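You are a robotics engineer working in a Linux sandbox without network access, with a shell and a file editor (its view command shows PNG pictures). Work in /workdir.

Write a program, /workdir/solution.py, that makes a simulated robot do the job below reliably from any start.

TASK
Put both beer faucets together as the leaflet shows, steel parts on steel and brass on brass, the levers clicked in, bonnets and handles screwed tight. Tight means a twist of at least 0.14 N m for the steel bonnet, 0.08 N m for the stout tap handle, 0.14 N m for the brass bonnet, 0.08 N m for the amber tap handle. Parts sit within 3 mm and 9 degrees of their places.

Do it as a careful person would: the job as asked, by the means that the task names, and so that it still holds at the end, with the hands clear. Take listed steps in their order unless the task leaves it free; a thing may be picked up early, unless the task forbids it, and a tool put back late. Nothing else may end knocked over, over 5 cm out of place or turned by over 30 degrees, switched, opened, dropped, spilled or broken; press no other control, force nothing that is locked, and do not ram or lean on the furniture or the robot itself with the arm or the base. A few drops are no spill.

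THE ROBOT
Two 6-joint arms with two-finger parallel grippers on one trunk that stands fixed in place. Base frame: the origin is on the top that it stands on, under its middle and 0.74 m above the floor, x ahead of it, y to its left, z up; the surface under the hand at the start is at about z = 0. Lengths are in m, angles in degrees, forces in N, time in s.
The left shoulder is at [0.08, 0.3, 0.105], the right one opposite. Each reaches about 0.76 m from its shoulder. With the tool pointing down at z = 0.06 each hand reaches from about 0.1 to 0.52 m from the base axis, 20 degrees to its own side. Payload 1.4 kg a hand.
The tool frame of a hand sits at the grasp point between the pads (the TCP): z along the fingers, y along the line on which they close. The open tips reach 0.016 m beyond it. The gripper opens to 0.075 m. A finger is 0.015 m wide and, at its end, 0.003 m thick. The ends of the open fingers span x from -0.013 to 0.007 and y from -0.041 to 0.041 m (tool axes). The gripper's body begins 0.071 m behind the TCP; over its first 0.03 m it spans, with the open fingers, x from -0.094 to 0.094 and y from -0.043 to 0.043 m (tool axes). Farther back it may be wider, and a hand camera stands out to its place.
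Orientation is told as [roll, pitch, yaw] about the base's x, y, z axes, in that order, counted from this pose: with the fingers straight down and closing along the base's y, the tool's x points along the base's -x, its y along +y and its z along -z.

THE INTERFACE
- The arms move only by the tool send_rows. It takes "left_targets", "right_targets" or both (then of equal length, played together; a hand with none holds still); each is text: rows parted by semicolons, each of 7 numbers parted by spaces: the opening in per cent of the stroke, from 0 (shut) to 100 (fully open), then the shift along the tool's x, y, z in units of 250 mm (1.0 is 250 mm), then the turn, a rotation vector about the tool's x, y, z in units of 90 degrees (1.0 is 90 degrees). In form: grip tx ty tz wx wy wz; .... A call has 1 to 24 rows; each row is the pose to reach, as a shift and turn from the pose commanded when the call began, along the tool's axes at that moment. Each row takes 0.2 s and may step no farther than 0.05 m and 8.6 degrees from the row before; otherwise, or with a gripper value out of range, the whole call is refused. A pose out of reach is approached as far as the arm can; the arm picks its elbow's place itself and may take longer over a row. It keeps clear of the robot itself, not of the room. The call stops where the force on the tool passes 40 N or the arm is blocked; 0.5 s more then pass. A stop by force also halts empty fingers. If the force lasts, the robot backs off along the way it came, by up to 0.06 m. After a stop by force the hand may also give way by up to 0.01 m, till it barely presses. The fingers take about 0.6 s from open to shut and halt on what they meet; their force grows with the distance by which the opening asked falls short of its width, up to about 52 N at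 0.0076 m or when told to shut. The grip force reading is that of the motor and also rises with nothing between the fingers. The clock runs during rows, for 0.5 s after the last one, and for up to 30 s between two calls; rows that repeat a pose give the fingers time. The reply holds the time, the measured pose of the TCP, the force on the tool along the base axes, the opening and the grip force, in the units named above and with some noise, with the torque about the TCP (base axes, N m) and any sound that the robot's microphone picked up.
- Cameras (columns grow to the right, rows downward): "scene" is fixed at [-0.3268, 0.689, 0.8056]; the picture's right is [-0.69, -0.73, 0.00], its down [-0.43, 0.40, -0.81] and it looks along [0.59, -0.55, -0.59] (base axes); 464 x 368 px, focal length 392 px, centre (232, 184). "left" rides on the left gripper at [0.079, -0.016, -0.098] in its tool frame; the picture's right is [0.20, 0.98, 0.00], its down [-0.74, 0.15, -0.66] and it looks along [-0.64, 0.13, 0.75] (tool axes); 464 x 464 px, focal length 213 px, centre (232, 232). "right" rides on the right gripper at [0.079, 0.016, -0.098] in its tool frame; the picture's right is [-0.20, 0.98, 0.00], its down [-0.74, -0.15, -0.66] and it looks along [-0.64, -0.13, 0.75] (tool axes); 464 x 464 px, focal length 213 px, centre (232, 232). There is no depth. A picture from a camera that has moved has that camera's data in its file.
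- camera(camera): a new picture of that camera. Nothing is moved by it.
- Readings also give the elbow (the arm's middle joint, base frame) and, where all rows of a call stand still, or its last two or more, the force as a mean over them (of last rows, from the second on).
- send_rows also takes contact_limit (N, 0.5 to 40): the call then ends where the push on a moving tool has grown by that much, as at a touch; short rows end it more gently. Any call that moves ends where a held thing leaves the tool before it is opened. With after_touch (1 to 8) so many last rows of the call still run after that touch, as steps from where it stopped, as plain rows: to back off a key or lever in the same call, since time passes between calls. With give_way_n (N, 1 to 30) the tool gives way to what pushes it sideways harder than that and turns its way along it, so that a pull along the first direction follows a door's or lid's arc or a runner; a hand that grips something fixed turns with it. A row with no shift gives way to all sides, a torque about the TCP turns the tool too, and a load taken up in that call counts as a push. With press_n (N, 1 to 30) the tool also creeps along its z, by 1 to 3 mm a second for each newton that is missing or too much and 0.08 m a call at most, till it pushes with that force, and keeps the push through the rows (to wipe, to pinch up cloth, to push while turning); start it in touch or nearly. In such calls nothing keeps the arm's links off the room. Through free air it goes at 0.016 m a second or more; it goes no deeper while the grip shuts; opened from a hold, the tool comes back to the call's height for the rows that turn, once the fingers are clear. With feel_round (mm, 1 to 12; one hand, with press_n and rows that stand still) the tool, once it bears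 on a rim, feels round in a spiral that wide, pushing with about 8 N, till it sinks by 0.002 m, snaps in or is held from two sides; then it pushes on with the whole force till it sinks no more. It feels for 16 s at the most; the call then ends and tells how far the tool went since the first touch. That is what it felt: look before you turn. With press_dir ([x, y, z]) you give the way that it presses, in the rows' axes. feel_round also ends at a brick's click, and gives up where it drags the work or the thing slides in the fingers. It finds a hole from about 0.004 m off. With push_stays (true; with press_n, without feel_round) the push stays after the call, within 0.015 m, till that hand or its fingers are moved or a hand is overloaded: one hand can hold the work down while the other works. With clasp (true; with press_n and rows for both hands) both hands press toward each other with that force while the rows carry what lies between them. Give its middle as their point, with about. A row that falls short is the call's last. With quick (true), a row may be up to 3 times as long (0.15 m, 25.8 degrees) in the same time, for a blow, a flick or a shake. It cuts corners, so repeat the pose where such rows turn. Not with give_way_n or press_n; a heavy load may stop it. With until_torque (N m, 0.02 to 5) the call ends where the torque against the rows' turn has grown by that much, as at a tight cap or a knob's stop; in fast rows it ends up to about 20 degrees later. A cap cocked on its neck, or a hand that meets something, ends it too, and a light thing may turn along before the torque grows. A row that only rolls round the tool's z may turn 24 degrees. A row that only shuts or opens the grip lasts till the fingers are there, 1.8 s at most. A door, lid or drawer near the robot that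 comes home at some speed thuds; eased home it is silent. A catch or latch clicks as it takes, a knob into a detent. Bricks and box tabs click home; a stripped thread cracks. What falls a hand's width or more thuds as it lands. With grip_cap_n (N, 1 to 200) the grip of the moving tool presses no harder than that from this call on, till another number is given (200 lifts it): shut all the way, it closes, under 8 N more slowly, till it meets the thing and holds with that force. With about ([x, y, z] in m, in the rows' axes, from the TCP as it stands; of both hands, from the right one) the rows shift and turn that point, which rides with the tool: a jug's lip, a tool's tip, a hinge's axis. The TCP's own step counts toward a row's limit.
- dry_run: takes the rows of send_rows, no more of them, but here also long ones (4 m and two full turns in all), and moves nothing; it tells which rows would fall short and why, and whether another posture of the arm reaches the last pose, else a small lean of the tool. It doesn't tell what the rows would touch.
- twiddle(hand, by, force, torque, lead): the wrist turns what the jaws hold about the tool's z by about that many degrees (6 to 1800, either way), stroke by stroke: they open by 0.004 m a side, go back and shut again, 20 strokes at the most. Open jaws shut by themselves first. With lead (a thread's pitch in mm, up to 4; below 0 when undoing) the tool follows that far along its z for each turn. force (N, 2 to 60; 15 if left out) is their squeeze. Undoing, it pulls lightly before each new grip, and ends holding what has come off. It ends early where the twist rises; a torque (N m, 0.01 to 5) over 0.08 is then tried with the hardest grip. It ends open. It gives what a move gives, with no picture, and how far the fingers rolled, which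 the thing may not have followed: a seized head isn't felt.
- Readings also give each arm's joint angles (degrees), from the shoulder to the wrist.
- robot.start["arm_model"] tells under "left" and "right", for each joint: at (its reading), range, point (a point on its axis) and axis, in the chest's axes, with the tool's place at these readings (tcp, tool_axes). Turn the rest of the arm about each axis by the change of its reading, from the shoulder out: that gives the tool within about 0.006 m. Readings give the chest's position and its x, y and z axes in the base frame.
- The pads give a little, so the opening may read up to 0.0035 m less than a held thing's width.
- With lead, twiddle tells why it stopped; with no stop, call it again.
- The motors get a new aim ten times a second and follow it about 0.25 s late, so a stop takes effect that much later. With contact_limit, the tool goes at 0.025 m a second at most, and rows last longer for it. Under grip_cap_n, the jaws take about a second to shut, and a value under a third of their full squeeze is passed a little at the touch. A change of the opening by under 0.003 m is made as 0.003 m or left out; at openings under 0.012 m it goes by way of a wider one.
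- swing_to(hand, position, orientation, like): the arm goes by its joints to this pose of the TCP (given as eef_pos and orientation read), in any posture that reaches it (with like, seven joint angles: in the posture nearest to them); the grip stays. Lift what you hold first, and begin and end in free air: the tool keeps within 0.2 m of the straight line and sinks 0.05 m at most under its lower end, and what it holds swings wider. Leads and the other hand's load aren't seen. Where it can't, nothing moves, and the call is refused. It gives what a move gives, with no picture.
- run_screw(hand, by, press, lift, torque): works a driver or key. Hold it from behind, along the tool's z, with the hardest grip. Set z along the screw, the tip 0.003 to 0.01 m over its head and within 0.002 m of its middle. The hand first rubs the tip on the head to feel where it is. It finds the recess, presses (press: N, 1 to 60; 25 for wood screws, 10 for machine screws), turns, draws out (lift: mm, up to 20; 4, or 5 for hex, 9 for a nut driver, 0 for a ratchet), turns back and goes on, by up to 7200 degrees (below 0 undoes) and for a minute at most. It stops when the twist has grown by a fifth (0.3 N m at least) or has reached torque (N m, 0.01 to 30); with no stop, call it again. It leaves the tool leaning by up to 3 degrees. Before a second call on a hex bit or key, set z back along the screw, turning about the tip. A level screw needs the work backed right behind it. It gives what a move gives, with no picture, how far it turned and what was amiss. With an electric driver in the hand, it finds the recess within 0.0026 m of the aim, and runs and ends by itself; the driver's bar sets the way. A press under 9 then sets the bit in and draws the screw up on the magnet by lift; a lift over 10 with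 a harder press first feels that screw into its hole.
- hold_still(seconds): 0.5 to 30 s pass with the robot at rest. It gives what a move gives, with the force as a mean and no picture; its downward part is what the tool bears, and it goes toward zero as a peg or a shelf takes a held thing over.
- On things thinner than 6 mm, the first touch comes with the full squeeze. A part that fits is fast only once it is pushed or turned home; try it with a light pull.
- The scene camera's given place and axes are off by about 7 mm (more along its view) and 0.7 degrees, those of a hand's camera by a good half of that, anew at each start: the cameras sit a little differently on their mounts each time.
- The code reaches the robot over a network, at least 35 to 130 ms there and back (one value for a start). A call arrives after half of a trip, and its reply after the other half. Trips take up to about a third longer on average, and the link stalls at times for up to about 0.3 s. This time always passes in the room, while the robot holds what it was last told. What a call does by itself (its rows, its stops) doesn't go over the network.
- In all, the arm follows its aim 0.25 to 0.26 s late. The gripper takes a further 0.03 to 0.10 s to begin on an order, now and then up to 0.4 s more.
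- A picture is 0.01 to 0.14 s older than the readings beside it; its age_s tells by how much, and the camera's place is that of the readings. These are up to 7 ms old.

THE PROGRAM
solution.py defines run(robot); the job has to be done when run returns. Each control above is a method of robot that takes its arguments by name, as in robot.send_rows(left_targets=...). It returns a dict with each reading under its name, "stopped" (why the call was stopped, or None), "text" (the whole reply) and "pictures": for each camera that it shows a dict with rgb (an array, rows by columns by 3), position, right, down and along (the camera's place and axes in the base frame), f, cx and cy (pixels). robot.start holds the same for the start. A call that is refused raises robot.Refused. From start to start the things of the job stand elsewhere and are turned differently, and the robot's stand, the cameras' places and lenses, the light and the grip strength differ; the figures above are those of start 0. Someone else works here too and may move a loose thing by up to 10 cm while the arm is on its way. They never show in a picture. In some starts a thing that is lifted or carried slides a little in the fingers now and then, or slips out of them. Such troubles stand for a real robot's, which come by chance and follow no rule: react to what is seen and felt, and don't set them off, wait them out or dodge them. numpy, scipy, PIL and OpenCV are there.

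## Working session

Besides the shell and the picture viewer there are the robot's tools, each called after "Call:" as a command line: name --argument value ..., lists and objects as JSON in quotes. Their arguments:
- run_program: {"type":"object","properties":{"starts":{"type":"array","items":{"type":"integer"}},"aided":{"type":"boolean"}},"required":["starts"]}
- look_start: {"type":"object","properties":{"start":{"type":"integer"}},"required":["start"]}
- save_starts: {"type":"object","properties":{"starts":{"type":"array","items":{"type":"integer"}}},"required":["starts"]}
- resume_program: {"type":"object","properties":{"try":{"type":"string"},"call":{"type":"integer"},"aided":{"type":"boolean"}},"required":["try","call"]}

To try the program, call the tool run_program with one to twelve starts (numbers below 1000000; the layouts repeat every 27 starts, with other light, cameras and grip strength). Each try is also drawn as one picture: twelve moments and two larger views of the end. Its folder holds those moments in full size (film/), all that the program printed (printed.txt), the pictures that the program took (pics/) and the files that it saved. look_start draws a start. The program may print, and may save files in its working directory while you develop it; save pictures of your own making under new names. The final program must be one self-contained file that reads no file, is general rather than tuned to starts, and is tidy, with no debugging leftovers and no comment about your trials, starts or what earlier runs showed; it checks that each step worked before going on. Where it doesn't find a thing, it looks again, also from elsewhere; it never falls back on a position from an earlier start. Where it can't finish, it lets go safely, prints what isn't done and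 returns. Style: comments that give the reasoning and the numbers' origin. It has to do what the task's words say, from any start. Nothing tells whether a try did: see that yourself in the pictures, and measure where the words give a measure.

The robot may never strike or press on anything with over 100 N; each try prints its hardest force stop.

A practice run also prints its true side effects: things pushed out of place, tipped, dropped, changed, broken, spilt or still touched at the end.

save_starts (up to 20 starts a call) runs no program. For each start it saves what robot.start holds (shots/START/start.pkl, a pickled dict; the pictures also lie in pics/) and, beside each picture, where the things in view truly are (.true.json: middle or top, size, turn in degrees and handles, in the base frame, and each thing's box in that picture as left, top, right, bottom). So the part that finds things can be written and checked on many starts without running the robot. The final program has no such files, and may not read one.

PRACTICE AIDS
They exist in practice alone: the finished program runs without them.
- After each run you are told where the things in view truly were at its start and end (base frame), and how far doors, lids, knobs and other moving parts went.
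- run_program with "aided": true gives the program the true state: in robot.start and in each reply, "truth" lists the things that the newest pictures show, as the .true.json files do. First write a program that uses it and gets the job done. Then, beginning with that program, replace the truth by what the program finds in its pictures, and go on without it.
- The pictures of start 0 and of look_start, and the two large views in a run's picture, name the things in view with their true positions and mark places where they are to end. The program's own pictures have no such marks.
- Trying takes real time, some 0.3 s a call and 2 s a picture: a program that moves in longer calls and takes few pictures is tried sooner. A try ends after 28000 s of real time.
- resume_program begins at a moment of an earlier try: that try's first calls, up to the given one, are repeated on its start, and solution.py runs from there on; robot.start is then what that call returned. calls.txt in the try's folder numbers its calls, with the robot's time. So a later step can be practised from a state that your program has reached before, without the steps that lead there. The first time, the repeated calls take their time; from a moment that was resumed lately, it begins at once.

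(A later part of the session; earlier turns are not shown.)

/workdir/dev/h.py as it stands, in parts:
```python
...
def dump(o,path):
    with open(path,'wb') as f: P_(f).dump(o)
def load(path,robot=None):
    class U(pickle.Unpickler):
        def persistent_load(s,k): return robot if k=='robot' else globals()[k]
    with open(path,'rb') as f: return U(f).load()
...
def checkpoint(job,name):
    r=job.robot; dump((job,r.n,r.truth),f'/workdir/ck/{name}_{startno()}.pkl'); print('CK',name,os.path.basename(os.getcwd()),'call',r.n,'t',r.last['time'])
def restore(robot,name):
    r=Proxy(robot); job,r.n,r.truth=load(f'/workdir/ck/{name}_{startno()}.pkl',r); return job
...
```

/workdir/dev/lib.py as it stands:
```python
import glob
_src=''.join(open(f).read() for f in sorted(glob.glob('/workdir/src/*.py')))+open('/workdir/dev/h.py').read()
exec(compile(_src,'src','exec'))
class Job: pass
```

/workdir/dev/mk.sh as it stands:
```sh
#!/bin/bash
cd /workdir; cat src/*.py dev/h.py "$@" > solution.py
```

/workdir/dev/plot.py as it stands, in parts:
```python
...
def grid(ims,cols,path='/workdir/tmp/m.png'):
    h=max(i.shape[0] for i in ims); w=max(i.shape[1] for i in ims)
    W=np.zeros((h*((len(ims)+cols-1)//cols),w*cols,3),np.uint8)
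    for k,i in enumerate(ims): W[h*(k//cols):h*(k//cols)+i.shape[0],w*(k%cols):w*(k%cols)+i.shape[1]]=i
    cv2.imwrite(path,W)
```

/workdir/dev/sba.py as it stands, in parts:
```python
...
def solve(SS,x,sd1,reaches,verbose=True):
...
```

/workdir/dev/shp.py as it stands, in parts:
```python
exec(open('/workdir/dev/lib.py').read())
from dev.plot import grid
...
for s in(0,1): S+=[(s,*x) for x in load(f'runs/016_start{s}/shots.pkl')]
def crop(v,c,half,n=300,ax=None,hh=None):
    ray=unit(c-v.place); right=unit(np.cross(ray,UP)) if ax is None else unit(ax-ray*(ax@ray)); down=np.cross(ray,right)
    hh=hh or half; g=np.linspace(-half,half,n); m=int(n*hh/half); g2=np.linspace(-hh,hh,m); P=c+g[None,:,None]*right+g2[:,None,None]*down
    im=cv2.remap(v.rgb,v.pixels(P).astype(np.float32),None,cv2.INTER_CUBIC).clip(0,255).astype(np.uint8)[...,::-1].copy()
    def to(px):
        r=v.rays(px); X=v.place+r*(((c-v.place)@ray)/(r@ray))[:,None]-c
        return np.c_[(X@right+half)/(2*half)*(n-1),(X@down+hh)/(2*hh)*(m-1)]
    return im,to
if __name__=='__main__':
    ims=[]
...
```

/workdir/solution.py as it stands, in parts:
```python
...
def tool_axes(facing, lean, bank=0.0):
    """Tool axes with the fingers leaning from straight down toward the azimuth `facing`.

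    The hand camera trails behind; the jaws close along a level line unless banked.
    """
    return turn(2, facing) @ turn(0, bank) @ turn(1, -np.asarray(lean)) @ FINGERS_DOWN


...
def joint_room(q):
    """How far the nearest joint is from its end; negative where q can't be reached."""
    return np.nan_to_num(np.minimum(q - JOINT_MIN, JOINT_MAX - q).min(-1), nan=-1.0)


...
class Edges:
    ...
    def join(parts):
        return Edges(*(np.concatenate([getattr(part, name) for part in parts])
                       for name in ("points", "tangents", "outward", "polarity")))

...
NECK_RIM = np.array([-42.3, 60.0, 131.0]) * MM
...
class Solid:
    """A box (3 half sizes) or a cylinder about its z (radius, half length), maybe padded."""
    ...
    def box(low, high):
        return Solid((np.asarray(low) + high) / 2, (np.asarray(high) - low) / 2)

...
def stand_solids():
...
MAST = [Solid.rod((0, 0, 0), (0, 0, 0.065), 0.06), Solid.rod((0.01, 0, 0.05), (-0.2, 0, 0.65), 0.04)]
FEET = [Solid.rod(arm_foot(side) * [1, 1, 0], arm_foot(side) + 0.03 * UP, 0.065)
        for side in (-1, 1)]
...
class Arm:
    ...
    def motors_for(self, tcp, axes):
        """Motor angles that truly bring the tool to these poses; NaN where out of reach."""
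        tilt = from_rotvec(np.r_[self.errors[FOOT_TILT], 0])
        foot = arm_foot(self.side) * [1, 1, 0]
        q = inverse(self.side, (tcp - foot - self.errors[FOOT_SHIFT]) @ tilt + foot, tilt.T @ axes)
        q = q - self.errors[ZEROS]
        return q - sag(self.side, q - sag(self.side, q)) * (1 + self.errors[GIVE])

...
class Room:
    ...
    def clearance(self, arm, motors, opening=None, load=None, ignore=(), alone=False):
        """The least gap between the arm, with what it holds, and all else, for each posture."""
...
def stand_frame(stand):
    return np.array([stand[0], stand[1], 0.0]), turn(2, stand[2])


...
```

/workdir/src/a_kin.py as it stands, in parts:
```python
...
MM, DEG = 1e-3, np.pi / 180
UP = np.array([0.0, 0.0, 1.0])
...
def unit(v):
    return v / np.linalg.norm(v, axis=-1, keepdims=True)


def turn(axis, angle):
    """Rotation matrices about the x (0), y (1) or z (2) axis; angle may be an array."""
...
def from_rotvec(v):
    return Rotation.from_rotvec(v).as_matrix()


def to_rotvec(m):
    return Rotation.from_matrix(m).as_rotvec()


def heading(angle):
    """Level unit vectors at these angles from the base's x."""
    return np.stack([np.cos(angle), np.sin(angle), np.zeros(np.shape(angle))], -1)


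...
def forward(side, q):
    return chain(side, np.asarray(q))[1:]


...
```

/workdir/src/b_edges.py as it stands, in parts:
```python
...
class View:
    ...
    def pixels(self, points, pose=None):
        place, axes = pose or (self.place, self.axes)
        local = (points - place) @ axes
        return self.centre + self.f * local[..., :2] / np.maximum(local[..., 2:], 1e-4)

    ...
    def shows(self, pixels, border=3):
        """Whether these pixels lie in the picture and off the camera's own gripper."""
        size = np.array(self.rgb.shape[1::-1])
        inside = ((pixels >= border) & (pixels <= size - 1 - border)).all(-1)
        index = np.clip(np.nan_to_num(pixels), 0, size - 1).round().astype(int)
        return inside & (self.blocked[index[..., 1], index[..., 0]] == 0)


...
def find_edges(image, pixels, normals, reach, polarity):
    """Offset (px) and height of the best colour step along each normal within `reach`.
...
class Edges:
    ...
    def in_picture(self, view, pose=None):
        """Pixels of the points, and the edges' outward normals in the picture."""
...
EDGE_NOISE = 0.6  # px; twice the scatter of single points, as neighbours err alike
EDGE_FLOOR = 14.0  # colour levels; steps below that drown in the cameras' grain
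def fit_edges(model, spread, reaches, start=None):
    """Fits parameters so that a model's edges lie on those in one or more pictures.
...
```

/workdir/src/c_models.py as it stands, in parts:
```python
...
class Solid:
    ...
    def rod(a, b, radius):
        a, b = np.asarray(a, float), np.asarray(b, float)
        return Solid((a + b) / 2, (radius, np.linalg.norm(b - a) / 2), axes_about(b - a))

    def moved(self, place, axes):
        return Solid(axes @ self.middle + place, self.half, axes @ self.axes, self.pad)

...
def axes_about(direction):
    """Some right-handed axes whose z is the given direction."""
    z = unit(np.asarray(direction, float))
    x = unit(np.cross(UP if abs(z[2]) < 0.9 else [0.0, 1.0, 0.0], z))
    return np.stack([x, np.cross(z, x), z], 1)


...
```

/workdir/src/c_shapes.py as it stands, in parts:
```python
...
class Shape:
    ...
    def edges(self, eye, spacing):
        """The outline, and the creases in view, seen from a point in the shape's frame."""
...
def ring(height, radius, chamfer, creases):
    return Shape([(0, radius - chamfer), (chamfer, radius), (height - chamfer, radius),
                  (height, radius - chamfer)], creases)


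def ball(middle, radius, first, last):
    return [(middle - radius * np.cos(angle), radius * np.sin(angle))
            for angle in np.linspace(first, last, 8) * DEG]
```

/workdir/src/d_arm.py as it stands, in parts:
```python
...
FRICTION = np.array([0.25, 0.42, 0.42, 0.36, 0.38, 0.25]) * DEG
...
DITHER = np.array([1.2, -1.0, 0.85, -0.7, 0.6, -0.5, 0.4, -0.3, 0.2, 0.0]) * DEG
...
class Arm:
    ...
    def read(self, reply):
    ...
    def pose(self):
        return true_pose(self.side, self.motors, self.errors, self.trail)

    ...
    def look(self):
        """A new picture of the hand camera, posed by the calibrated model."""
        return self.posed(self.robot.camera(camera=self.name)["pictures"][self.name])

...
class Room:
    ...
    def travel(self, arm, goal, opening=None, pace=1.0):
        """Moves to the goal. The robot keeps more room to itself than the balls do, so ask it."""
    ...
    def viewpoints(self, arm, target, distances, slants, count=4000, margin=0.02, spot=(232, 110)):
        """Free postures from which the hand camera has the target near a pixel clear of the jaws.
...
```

View /workdir/tmp/m.png

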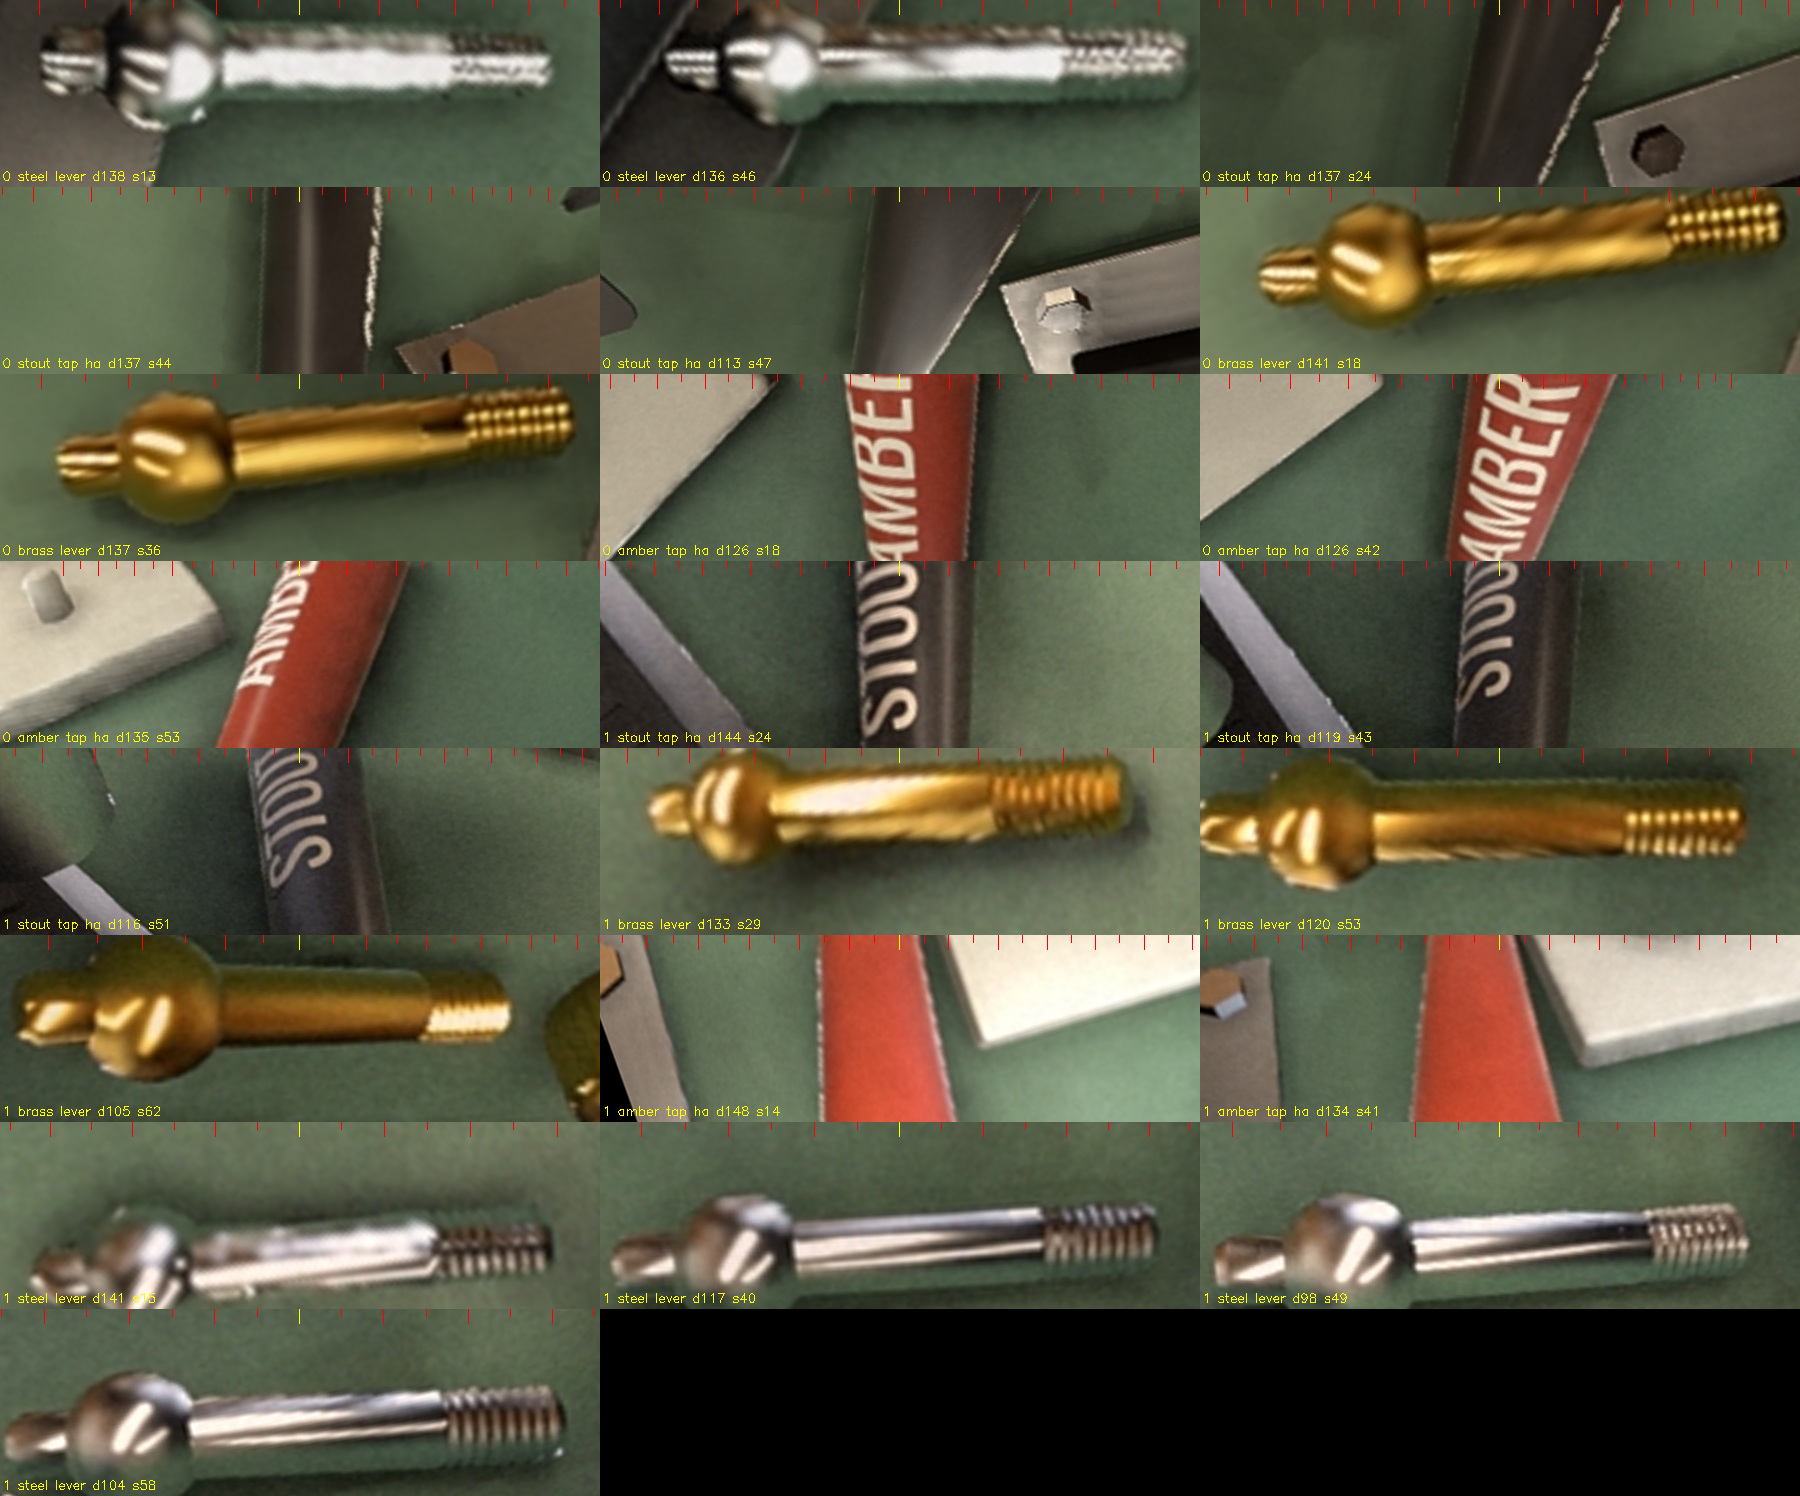

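```bash
cd /workdir; cat > dev/shp2.py <<'E'
exec(open('/workdir/dev/shp.py').read().split("if __name__")[0])
def lever(p): return Shape([(0,p[0]),(p[3]-p[4]*np.cos(np.arcsin(p[1]/p[4])),p[1])]+ball(p[3],p[4],np.degrees(np.arcsin(p[1]/p[4]))+12,168-np.degrees(np.arcsin(p[5]/p[4])))+[(p[3]+p[4]*np.cos(np.arcsin(p[5]/p[4])),p[5]),(47.5,p[5]),(48,p[6]),(p[2]-0.6,p[6]),(p[2],p[6]-0.6)])
def handle(p): return Shape([(0,p[0]),(p[1],p[0]),(p[1]+.5,p[2]),(35,p[3]),(55,p[4]),(75,p[5]),(88,p[6]),(95,p[7]),(100,p[8]),(p[9],p[10])])
def rg(p): return ring(p[0],p[1],0.8,[(p[0]-p[3],p[2])])
M={'seat':(rg,[9,8.5,4.5,1.5]),'cup':(rg,[11,8.5,5.2,1]),'collar':(rg,[14,8.5,5.2,1]),'bonnet':(rg,[17,15.5,5.2,0.2]),'lever':(lever,[2.8,3.6,61,14.5,7.9,4.75,4.4]),'handle':(handle,[7.5,14,8,10,11.5,13,14,13.5,11,104,5])}
def frame(o,x):
    A=from_rotvec(np.r_[x[3:5],0]); A=o['axes']@A; return o['c']+x[:3]-A[:,2]*o['half'],A
res={}; ims=[]
for kind in sys.argv[1:]:
    mk,p0=M[kind]; p0=np.array(p0,float); objs={}
    for s,name,k,t,v in S:
        if name.endswith(kind) and not(s==1 and name=='brass collar'):
            yaw=t['yaw']*DEG+(np.pi/2*-1 if kind=='handle' else 0); lying=t['tilt']>45
            ax=heading(yaw)*np.sin(t['tilt']*DEG)+UP*np.cos(t['tilt']*DEG) if lying else UP
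            objs.setdefault((s,name,k),dict(c=np.array(t['centre']),axes=axes_about(ax),half=t['size'][2]/2,views=[],lying=lying,t=t))['views'].append(v)
    for key,o in objs.items():
        sh=mk(p0); best=None
        for flip in((0,1) if kind=='handle' else(0,)):
          A0=o['axes']@turn(0,np.pi*flip); oo=dict(o,axes=A0)
          def model(x):
            pl,A=frame(oo,x); out=[]
            for v in o['views']:
                e=sh.edges((v.place-pl)@A,1.0*MM); out.append((v,None,e.moved(pl,A),lambda y,v=v,e=e:v.pixels(e.moved(*frame(oo,y)).points)))
            return out
          for dx in(0,-3,3):
            for dy in(0,-3,3):
                f=fit_edges(model,[5*MM,5*MM,2*MM]+[5*DEG if o['lying'] else 1e-4]*2,[5,4,3,2,1.5],np.r_[dx*MM,dy*MM,0,0,0])
                if best is None or f.count>best[0].count: best=f,A0
        o['x']=best[0].x; o['axes']=best[1]
    O=list(objs.values()); nv=sum(len(o['views']) for o in O); p=p0.copy(); X=np.concatenate([o['x'] for o in O]); sft=np.zeros((nv,3))
    for reach in(3,2,2,1.5,1.5):
        J=[];G=[];W=[]; iv=0; N=len(p)+len(X)+3*nv
        for io,o in enumerate(O):
            x=X[5*io:5*io+5]
            for v in o['views']:
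                pl,A=frame(o,x); pl=pl+sft[iv]; eye=(v.place-pl)@A; e=mk(p).edges(eye,0.7*MM); px,n=e.moved(pl,A).in_picture(v); ok=v.shows(px)
                gap,h=find_edges(v.rgb,px,n,reach,e.polarity); j=np.zeros((len(px),N)); nd=lambda q:((q-px)*n).sum(1)
                for k in range(len(p)):
                    e2=mk(p+1e-4*np.eye(len(p))[k]).edges(eye,0.7*MM)
                    if len(e2.points)==len(px): j[:,k]=nd(v.pixels(e2.moved(pl,A).points))/1e-4
                for k in range(5):
                    a,b=frame(o,x+1e-6*np.eye(5)[k]); j[:,len(p)+5*io+k]=nd(v.pixels(e.moved(a+sft[iv],b).points))/1e-6
                j[:,len(p)+len(X)+3*iv:][:,:3]=j[:,len(p)+5*io:][:,:3]
                J.append(j);G.append(gap);W.append(ok*np.clip(h/EDGE_FLOOR-.5,0,1)/EDGE_NOISE**2/(1+(gap/max(.7,reach/3))**2)**2)
                if reach==1.5 and v is o['views'][1]: o['show']=(v,pl+A[:,2]*o['half'],px,A[:,2])
                iv+=1
        J=np.concatenate(J);G=np.concatenate(G);W=np.concatenate(W); sd=np.r_[[1.5]*len(p),np.concatenate([[5*MM]*3+[5*DEG if o['lying'] else 1e-4]*2 for o in O]),[.3*MM]*(3*nv)]
        H=J.T@(J*W[:,None])+np.diag(sd**-2); d=np.linalg.solve(H,J.T@(W*G)-np.r_[p-p0,X,sft.ravel()]/sd**2); p+=d[:len(p)]; X+=d[len(p):len(p)+len(X)]; sft+=d[len(p)+len(X):].reshape(-1,3)
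    print(kind,p,'+-',np.sqrt(np.diag(np.linalg.inv(H)))[:len(p)],'shift rms',sft.std(0)/MM)
    for io,(key,o) in enumerate(objs.items()):
        pl,A=frame(o,X[5*io:5*io+5]); print('  ',key,o['c'],(pl+A[:,2]*mk(p).length/2-o['c'])/MM,'foot %.1f'%(pl[2]/MM),A[:,2] if o['lying'] else '')
        v,c,px,ax=o['show']; im,to=crop(v,c,o['half']*1.15 if o['lying'] else mk(p).radius*1.6,*( (440,ax,o['half']*.45) if o['lying'] else (176,)))
        for a in to(px): cv2.circle(im,tuple((a*16).astype(int)),14,(0,0,255),-1,cv2.LINE_AA,4)
        ims.append(im)
grid(ims,8 if not O[0]['lying'] else 4)
E
python3 dev/shp2.py seat cup collar bonnet; cp tmp/m.png tmp/a.png; python3 dev/shp2.py lever handle; python3 -c "
import cv2,numpy as np
a=cv2.imread('tmp/a.png');b=cv2.imread('tmp/m.png');w=max(a.shape[1],b.shape[1]);cv2.imwrite('tmp/m.png',np.vstack([np.pad(i,((0,0),(0,w-i.shape[1]),(0,0))) for i in(a,b)]))"
```

```text
seat [8.99 8.3  4.37 1.72] +- [0.05 0.02 0.02 0.04] shift rms [0.17 0.26 0.17]
   (0, 'lever seat', 0) [ 0.33 -0.38  0.01] [ 2.51 -0.89 -0.13] foot 0.4 
   (1, 'lever seat', 0) [0.42 0.17 0.01] [-2.3   4.28 -0.73] foot -0.2 
   (1, 'lever seat', 1) [ 0.48 -0.19  0.01] [-0.2   4.22 -0.88] foot -0.4 
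cup [11.22  8.29  5.11  1.58] +- [0.06 0.02 0.02 0.04] shift rms [0.36 0.19 0.2 ]
   (0, 'bearing cup', 0) [0.45 0.14 0.01] [ 3.87 -1.64 -0.17] foot 0.2 
   (0, 'bearing cup', 1) [ 0.22 -0.13  0.01] [ 3.43  1.07 -0.18] foot 0.2 
   (1, 'bearing cup', 1) [0.21 0.21 0.01] [-2.84  3.78  0.23] foot 0.6 
collar [14.5   8.58  5.13  1.03] +- [0.06 0.02 0.02 0.04] shift rms [0.36 0.21 0.18]
   (0, 'brass collar', 0) [ 0.43 -0.07  0.01] [ 3.66 -1.23 -0.78] foot -1.0 
   (0, 'steel collar', 0) [ 0.43 -0.02  0.01] [ 3.3  -1.07 -0.89] foot -1.1 
   (1, 'steel collar', 0) [0.44 0.05 0.01] [-1.59  5.15 -0.65] foot -0.9 
lever [ 2.86  3.37 60.65 13.81  7.74  4.57  4.34] +- [0.05 0.06 0.11 0.06 0.02 0.02 0.02] shift rms [0.2  0.14 0.14]
   (0, 'steel lever', 0) [ 0.34 -0.1   0.01] [ 5.78  4.13 -2.77] foot 11.1 [ 0.27 -0.95 -0.16]
   (0, 'brass lever', 0) [0.29 0.22 0.01] [ 3.56 -0.49 -1.33] foot 8.0 [ 0.48 -0.88 -0.08]
   (1, 'brass lever', 0) [0.22 0.13 0.01] [-3.46  3.11 -0.81] foot 9.1 [ 1.   -0.01 -0.1 ]
   (1, 'steel lever', 0) [0.42 0.02 0.01] [-3.21  2.04 -2.4 ] foot 7.3 [-0.88 -0.47 -0.09]
handle [  7.79  15.14   8.76  10.27  11.66  13.03  13.86  13.95  11.64 103.68   6.21] +- [0.03 0.09 0.03 0.02 0.02 0.02 0.02 0.03 0.08 0.16 0.29] shift rms [0.29 0.24 0.15]
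   (0, 'stout tap handle', 0) [0.17 0.2  0.01] [ 4.28  0.05 -0.92] foot 6.0 [-0.4  -0.91  0.1 ]
   (0, 'amber tap handle', 0) [ 0.4  -0.3   0.01] [ 2.61 -0.46  0.45] foot 10.1 [0.48 0.87 0.03]
   (1, 'stout tap handle', 0) [0.15 0.   0.01] [-2.67  1.63 -0.97] foot 11.9 [-0.67 -0.74  0.  ]
   (1, 'amber tap handle', 0) [ 0.33 -0.23  0.01] [ 0.69  4.36 -0.08] foot 8.7 [-0.98  0.19  0.04]Traceback (most recent call last):
  File "/workdir/dev/shp2.py", line 45, in <module>
    if reach==1.5 and v is o['views'][1]: o['show']=(v,pl+A[:,2]*o['half'],px,A[:,2])
                           ~~~~~~~~~~^^^
IndexError: list index out of range
```

View /workdir/tmp/m.png

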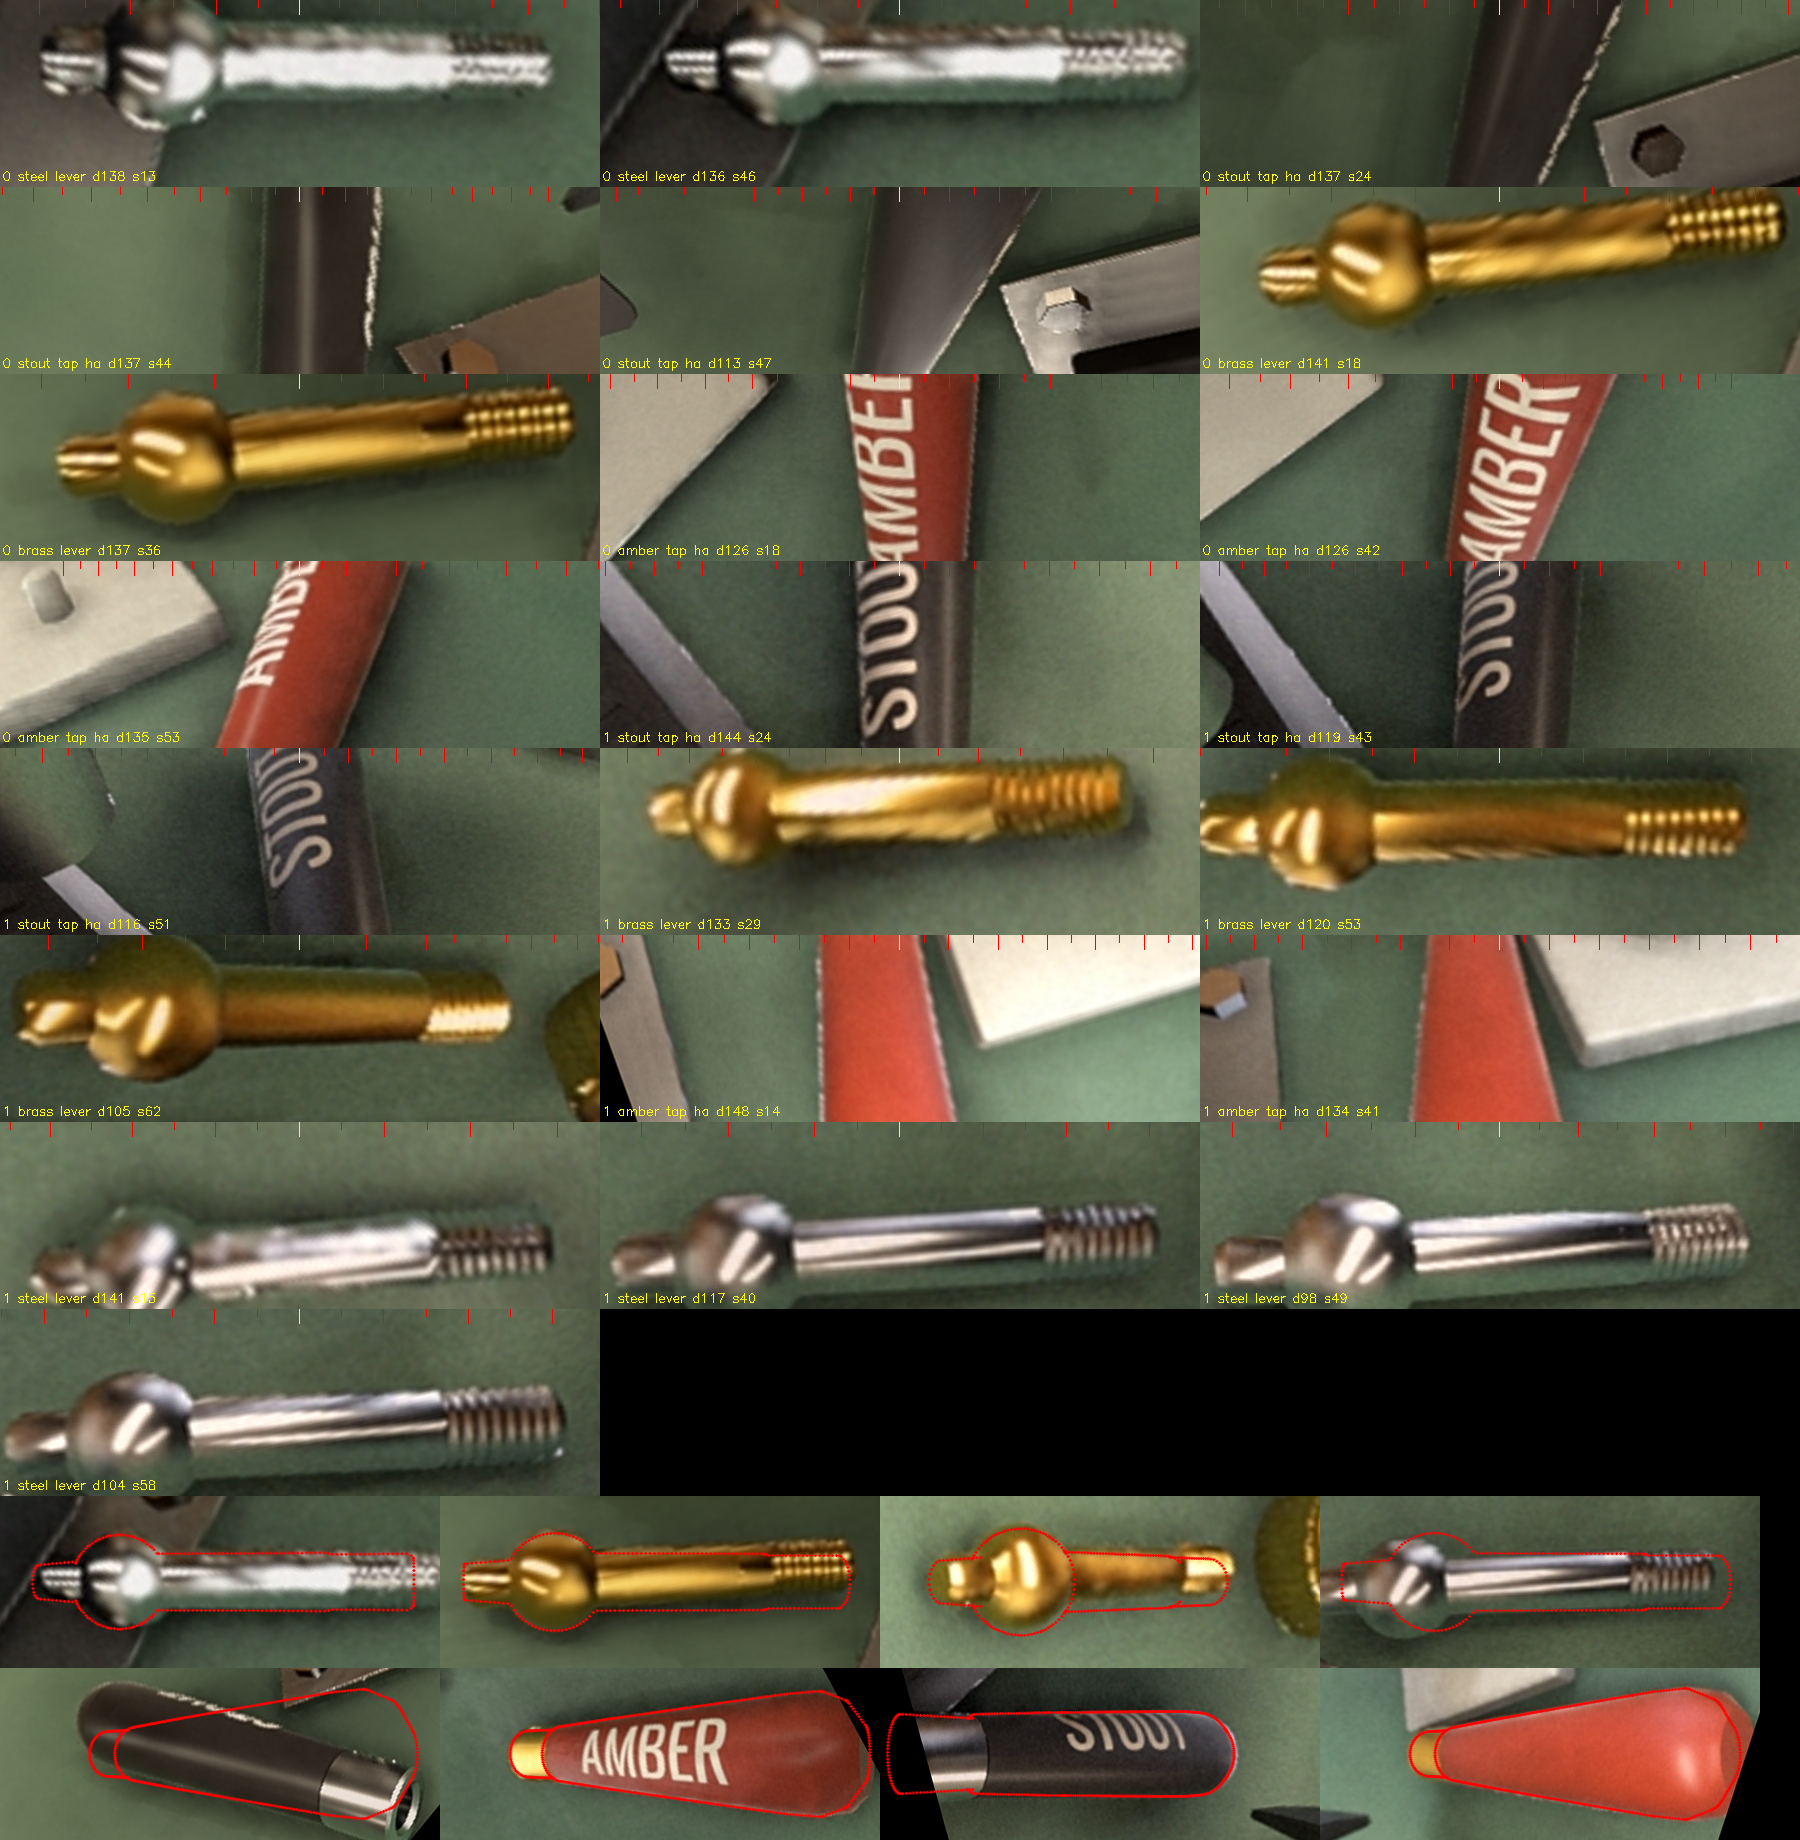

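```bash
cd /workdir
cat > dev/reach.py <<'E'
exec(open('/workdir/dev/lib.py').read())
job,_,_=load('ck/cal_0.pkl'); room=job.room
for a in job.arms.values(): a.errors[:]=0
arm=job.arms[1]; F=np.arange(-180,180,5)*DEG
def spans(ok):
    out=[];k=0
    while k<len(ok):
        if ok[k]:
            j=k
            while j+1<len(ok) and ok[j+1]: j+=1
            out.append('%d..%d'%(round(F[k]/DEG),round(F[j]/DEG))); k=j
        k+=1
    return ','.join(out) or '-'
for z,leans in((0.135,(0,10,20,30,-20)),(0.172,(0,10,20,30,60,75,90,-30,-55,-70,-90)),(0.21,(30,45,60,75,90,-45,-60,-90)),(0.25,(20,30,45,60))):
  for lean in leans:
    row=[]
    for y0,side in((0.055,1),(-0.055,1),(0.055,-1),(-0.055,-1)):
        st=np.array([0.277,y0,0]); room.solids={'robot':MAST+FEET,'stand':[s.moved(*stand_frame(st)) for s in stand_solids()],'cards':[Solid.box((0.48,-.7,0),(.8,.7,.29))]}
        p=st+NECK_RIM*[1,side,0]+z*UP; A=tool_axes(F,lean*DEG); m=arm.motors_for(p-A@[0,0,0.011],A)
        row.append('%-24s'%spans((joint_room(m)>3*DEG)&(room.clearance(arm,m,opening=0.03,alone=True)>0.002)))
    print(z,'%4d'%lean,*row)
E
python3 dev/reach.py
```

```text
0.135    0 -170..75                 -180..-110,-10..60       -180..-125,5..60         -                       
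0.135   10 -160..65                 -155..40                 -155..35                 -                       
0.135   20 -140..45                 -145..30                 -145..25                 -125..-10               
0.135   30 -130..40                 -145..25                 -145..25                 -135..0                 
0.135  -20 -180..-130,35..85        -180..-150,30..70,175..175 -180..-150,30..65,175..175 -180..-175,45..55,170..175
0.172    0 -                        -                        -                        -                       
0.172   10 -110..15                 -100..-20                -95..-25                 -                       
0.172   20 -115..25                 -125..5                  -125..5                  -90..-40                
0.172   30 -115..25                 -130..10                 -130..10                 -120..-10               
0.172   60 -105..15                 -130..10                 -130..10                 -135..0                 
0.172   75 -100..5                  -125..5                  -65..5                   -65..0                  
0.172   90 -85..-10                 -110..-10                -60..-10                 -60..-10                
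0.172  -30 -180..-155,65..90,175..175 -180..-165,45..70,170..175 -180..-165,45..70,170..175 -180..-180,50..55,170..175
0.172  -55 -180..-160,70..95,170..175 -180..-165,50..70,170..175 -180..-170,45..65,170..175 -180..-175,40..55,170..175
0.172  -70 -180..-165,75..95,170..175 -170..-170,60..70        -170..-170               -180..-175,175..175     
0.172  -90 -                        -                        -                        -                       
0.21   30 -100..10                 -115..-5                 -115..-5                 -105..-30               
0.21   45 -105..10                 -125..5                  -125..5                  -125..-10               
0.21   60 -100..10                 -125..5                  -125..5                  -130..-5                
0.21   75 -95..5                   -120..0                  -120..0                  -135..0                 
0.21   90 -85..-10                 -110..-10                -65..-10                 -65..-10                
0.21  -45 -180..-170,80..95,170..175 -180..-175,55..70,170..175 -180..-175,55..70,170..175 50..60,170..175         
0.21  -60 -180..-170,80..95,170..175 -180..-175,55..70,170..175 -180..-175,55..70,170..175 -180..-180,45..55,170..175
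0.21  -90 -                        -                        -                        -                       
0.25   20 -                        -                        -                        -                       
0.25   30 -80..-10                 -95..-20                 -95..-25                 -                       
0.25   45 -95..0                   -115..-5                 -115..-5                 -115..-20               
0.25   60 -95..5                   -120..0                  -120..0                  -125..-10               
```

```bash
cd /workdir; cat >> src/c_shapes.py <<'E'


SEAT = ring(9.0, 8.3, 0.8, [(7.3, 4.4)])
CUP = ring(11.0, 8.3, 0.8, [(9.5, 5.1)])
COLLAR = ring(14.0, 8.5, 0.8, [(13.0, 5.1)])
BONNET = ring(17.0, 15.5, 1.2, [(17.0, 5.2)])
LEVER = Shape([(0, 2.85), (6.8, 3.4), *ball(13.8, 7.75, 38, 132), (20.1, 4.6), (47.5, 4.6),
               (48, 4.35), (60.2, 4.35), (60.8, 3.7)])
HANDLE = Shape([(0, 7.8), (15, 7.8), (15.5, 8.75), (55, 11.65), (75, 13.05), (88, 13.85),
                (94, 13.95), (98, 12.9), (101.5, 10.3), (104, 5.5)])
E
cat > dev/x0.py <<'E'
def jacobian(side,q,point=np.zeros(3)):
    tcp,axes=forward(side,q+1e-6*np.eye(7,6,-1)); p=tcp+axes@point
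    return np.c_[p[1:]-p[0],to_rotvec(axes[1:]@axes[0].T)].T/1e-6
LOG=[]
_play=Arm.play
def play(self,aims,opening=None,**o):
    r=_play(self,aims,opening,**o); LOG.append((self.side,self.aim.copy(),self.motors.copy(),self.force.copy(),np.array(self.reply[self.name+'_torque']),r)); return r
Arm.play=play
def body_frame(place,axes,x):
    return place+axes@x[:3],axes@from_rotvec(np.r_[x[3:5],0])
def fit_shape(shape,views,place,axes,spread,reaches=(5,4,3,2,1.5)):
    def model(x):
        pl,A=body_frame(place,axes,x); out=[]
        for v in views:
            e=shape.edges((v.place-pl)@A,1.5*np.linalg.norm(v.place-pl)/v.f); out.append((v,None,e.moved(pl,A),lambda y,v=v,e=e:v.pixels(e.moved(*body_frame(place,axes,y)).points)))
        return out
    f=fit_edges(model,spread,reaches); return body_frame(place,axes,f.x),f
def overlay(v,shape,place,axes,name,half=40,z=6):
    e=shape.edges((v.place-place)@axes,1.5*MM).moved(place,axes); p=v.pixels(e.points); c=p.mean(0)
    M=np.array([[z,0,z*(half-c[0])],[0,z,z*(half-c[1])]]); im=cv2.warpAffine(v.rgb,M,(2*half*z,)*2,flags=cv2.INTER_CUBIC).clip(0,255).astype(np.uint8)[...,::-1].copy()
    for a in p@M[:,:2].T+M[:,2]: cv2.circle(im,tuple((a*16).astype(int)),14,(0,0,255),-1,cv2.LINE_AA,4)
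    cv2.imwrite(name+'.png',im)
def close_views(job,arm,c,n=2,dist=(0.09,0.14),slant=(20,50)):
    views=[]
    for _ in range(n+3):
        m,e,s=job.room.viewpoints(arm,c,dist,np.array(slant)*DEG,count=20000,margin=0.012,spot=(232,130))
        d=unit(e-c); score=np.linalg.norm(e-c,axis=1)+0.02*abs(m-arm.motors).max(1)
        if views: score-=0.1*np.linalg.norm(d[:,None]-np.array([unit(v.place-c) for v in views]),axis=-1).min(1)
        try: job.room.travel(arm,m[np.argmin(score)])
        except Trouble as ex: print(ex); continue
        views.append(arm.look())
        if len(views)==n: break
    return views
def park(job,arm): job.room.travel(arm,arm.motors_for(np.array([0.28,0.36*arm.side,0.2]),tool_axes(0.2*arm.side,30*DEG)))
def neck(job,side):
    p,A=stand_frame(job.cal.stand); return p+A@(NECK_RIM*[1,side,1])
def truth_solids(job,skip=()):
    for name,L in job.robot.truth.items():
        for k,t in enumerate(L):
            c=np.array(t['centre']); s=np.array(t['size']); key=f'{name}{k}'
            job.room.solids.pop(key,None)
            if key in skip or (c[2]>0.1 and s[2]<0.2): continue
            if t['tilt']>45:
                d=heading((t['yaw']+90*('handle' in name))*DEG)*s[2]/2; job.room.solids[key]=[Solid.rod(c-d,c+d,s[0]/2)]
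            else: job.room.solids[key]=[Solid(c,s/2,turn(2,t['yaw']*DEG))]
E
cat > dev/t3.py <<'E'
def run(robot):
    job=restore(robot,'cal'); arm=job.arms[1]; rng=np.random.default_rng(0); out=[]
    N=neck(job,1)
    V=[]
    for side in(1,-1):
        a=job.arms[side]; V+=[(side,v) for v in close_views(job,a,neck(job,side),5,(0.05,0.11),(5,75))]; park(job,a)
    dump((V,job.cal.stand),'neck.pkl')
    for k in range(14):
        A=tool_axes(rng.uniform(-80,-10)*DEG,rng.choice([15,25,70])*DEG); p=N+[0,0,0.03]
        job.room.travel(arm,arm.motors_for(p,A)); g=arm.aim.copy()
        arm.play(g+DITHER[:,None]*[1,1,-1,1,-1,1]); e0=arm.pose()[0]-p
        path=arm.motors_for(p-UP*np.linspace(0,0.012,7)[:,None],A); sg=np.sign(path[-1]-arm.motors)*(abs(path[-1]-arm.motors)>0.12*DEG)
        arm.play(path+sg*FRICTION); e1=arm.pose()[0]-(p-0.012*UP); q1=arm.motors-path[-1]
        amp=0.55*DEG*np.array([1,-1,.9,-.8,.7,-.6,.4,0])[:,None]*[0.7,1,-1,1,-1,.7]; arm.play(path[-1]+amp); e2=arm.pose()[0]-(p-0.012*UP)
        out.append(np.r_[e0/MM,e1/MM,e2/MM,q1/DEG])
    print(np.array(out)); dump(LOG,'log.pkl')
E
dev/mk.sh dev/t_cal.py dev/x0.py dev/t3.py
```

```text
(no output)
```

Call:
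resume_program --try "016_start0" --call 85 --aided true

```text
start 0: the program ran to its end; ended at 302 s after 106 calls; force stops 0; side effects: none; picture: runs/017_start0/film.png
truly, at the start (base frame, m): bearing cup middle [0.45, 0.145, 0.006], turned -171.0 degrees; lever seat middle [0.326, -0.376, 0.005], turned -149.0 degrees; steel lever middle [0.339, -0.099, 0.009], turned -74.0 degrees; steel bonnet middle [0.179, -0.209, 0.009], turned 149.0 degrees; stout tap handle middle [0.168, 0.202, 0.012], turned -19.0 degrees; brass lever middle [0.295, 0.218, 0.007], turned -65.0 degrees; brass bonnet middle [0.394, 0.18, 0.009], turned -73.0 degrees; amber tap handle middle [0.402, -0.305, 0.011], turned -30.0 degrees; drying board middle [0.36, 0.305, 0.014], turned -90.0 degrees; drying board middle [0.338, -0.228, 0.014], turned -76.0 degrees; faucet parts card middle [0.581, -0.264, 0.142], turned -99.0 degrees; leaflet middle [0.597, 0.41, 0.133], turned -77.0 degrees
truly, at the end (base frame, m): lever seat middle [0.099, -0.003, 0.005], turned -157.0 degrees; lever seat middle [0.326, -0.376, 0.005], turned -149.0 degrees; steel bonnet middle [0.179, -0.209, 0.009], turned 149.0 degrees; stout tap handle middle [0.168, 0.202, 0.012], turned -19.0 degrees; brass lever middle [0.295, 0.218, 0.007], turned -65.0 degrees; brass bonnet middle [0.394, 0.18, 0.009], turned -73.0 degrees; amber tap handle middle [0.402, -0.305, 0.011], turned -30.0 degrees; drying board middle [0.338, -0.228, 0.014], turned -76.0 degrees; drying board middle [0.36, 0.305, 0.014], turned -90.0 degrees; faucet parts card middle [0.581, -0.264, 0.142], turned -99.0 degrees
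[[-0.14  0.18 -0.65  0.41  0.    0.12  0.71 -0.69  0.23  0.07  0.29 -0.28  0.23  0.11  0.03]
 [ 0.26 -0.42 -0.82 -0.04 -0.07 -0.47  0.37 -0.09 -0.62  0.13  0.16 -0.    0.06 -0.05  0.04]
 [ 0.04 -0.11 -0.21  0.21 -0.36  0.17  0.69  0.13 -0.1   0.12  0.09 -0.11 -0.04 -0.02  0.16]
 [ 0.2  -0.51  0.03  0.37  0.    2.11  0.38 -1.   -0.36  0.06 -0.21 -0.23  0.05  0.12  0.01]
 [ 0.27 -0.49  0.76  0.32  0.3   0.86  0.41 -0.07 -0.5  -0.17 -0.14 -0.07 -0.02  0.11  0.17]
 [ 0.04 -1.02  0.45  0.62  0.14  0.96  0.71 -0.25  0.73  0.3   0.14 -0.19 -0.02  0.5  -0.09]
 [ 0.32 -0.56 -0.27  0.76 -0.49  0.83  0.43 -0.14  0.4   0.02  0.11 -0.28  0.05  0.02 -0.14]
 [ 0.31 -0.07 -0.68  0.31 -0.02  1.97  0.77 -0.19 -0.03  0.16 -0.16 -0.34  0.26  0.15  0.03]
 [ 0.4  -0.92  0.48  0.81 -1.01  0.44  0.02  0.15 -0.39 -0.09  0.35 -0.37  0.09 -0.05  0.1 ]
 [ 0.16 -0.24  0.01  0.55 -0.46  0.7   0.59 -0.43  0.1  -0.08  0.28 -0.41  0.25 -0.05  0.01]
 [-0.32  0.14 -0.1   0.63 -0.82  0.19  0.66 -0.53 -0.07 -0.06  0.43 -0.43  0.22 -0.12  0.01]
 [ 0.18 -0.08 -1.4   0.16  0.17  1.03  0.28 -0.33 -0.28  0.25 -0.08 -0.16  0.11  0.36  0.16]
 [-0.07 -0.18 -0.63  0.31 -0.03  0.35  0.29  0.16 -0.21 -0.19  0.28 -0.33  0.3  -0.14 -0.26]
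 [ 0.42 -0.8   0.61 -0.34 -0.04 -0.05 -0.19 -0.08 -0.38 -0.12  0.04 -0.02  0.1  -0.16 -0.01]]
```

```bash
cd /workdir; cat > dev/kp.py <<'E'
exec(open('/workdir/dev/lib.py').read()); exec(open('dev/x0.py').read())
from dev.plot import *
L=load('runs/017_start0/log.pkl')
T=np.array([jacobian(s,m).T@np.r_[f,t] for s,a,m,f,t,r in L]); E=np.array([m-a for s,a,m,f,t,r in L])
for j in range(6):
    c=np.polyfit(E[:,j],T[:,j],1); print(j,c,np.corrcoef(E[:,j],T[:,j])[0,1],(E[:,j].std()/DEG),T[:,j].std())
exec(open('dev/shp.py').read().split('def crop')[1].join(['def crop','']).split("if __name__")[0])
V,st=load('runs/017_start0/neck.pkl'); p,A=stand_frame(st); ims=[]
def nk(q): return Shape([(-9,q[0]),(-q[2],q[0]),(0,q[0]-q[2])]+np.array([9,0]),[(9-q[3],q[1])])
for side in(1,-1):
    N=p+A@(NECK_RIM*[1,side,1]); vs=[v for s,v in V if s==side]; sh=nk([11.5,8.75,.6,.5])
    (pl,_),f=fit_shape(sh,vs,N-9*MM*UP,np.eye(3),[2*MM]*3+[1e-4]*2); print((pl+9*MM*UP-p)@A/MM,f.share)
    for v in vs:
        im,to=crop(v,N,0.017,340)
        for a in to(v.pixels(sh.edges(v.place-pl,1.5*MM).points+pl)): cv2.circle(im,tuple((a*16).astype(int)),16,(0,0,255),-1,cv2.LINE_AA,4)
        ims.append(im)
grid(ims,5)
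E
python3 dev/kp.py
```

```text
0 [15.35  0.02] 0.16503078754203065 0.14414703019780636 0.23399602469995243
1 [-21.57   0.07] -0.37557355100710366 0.3058209475682574 0.30659883023235757
2 [92.1   0.29] 0.7583611744573988 0.3851397335943456 0.8163341783715392
3 [-51.59   0.11] -0.5808133126517813 0.30576894765695267 0.47401123733465267
4 [-0.66 -0.01] -0.02215318550890983 0.23061793347043344 0.11964983290454917
5 [7.98 0.  ] 0.3428015730061115 0.20041464823624672 0.08142107722443932
[-42.74  59.8  130.8 ] 0.4307496823379924
[-42.4  -59.76 130.85] 0.48202710665880966
```

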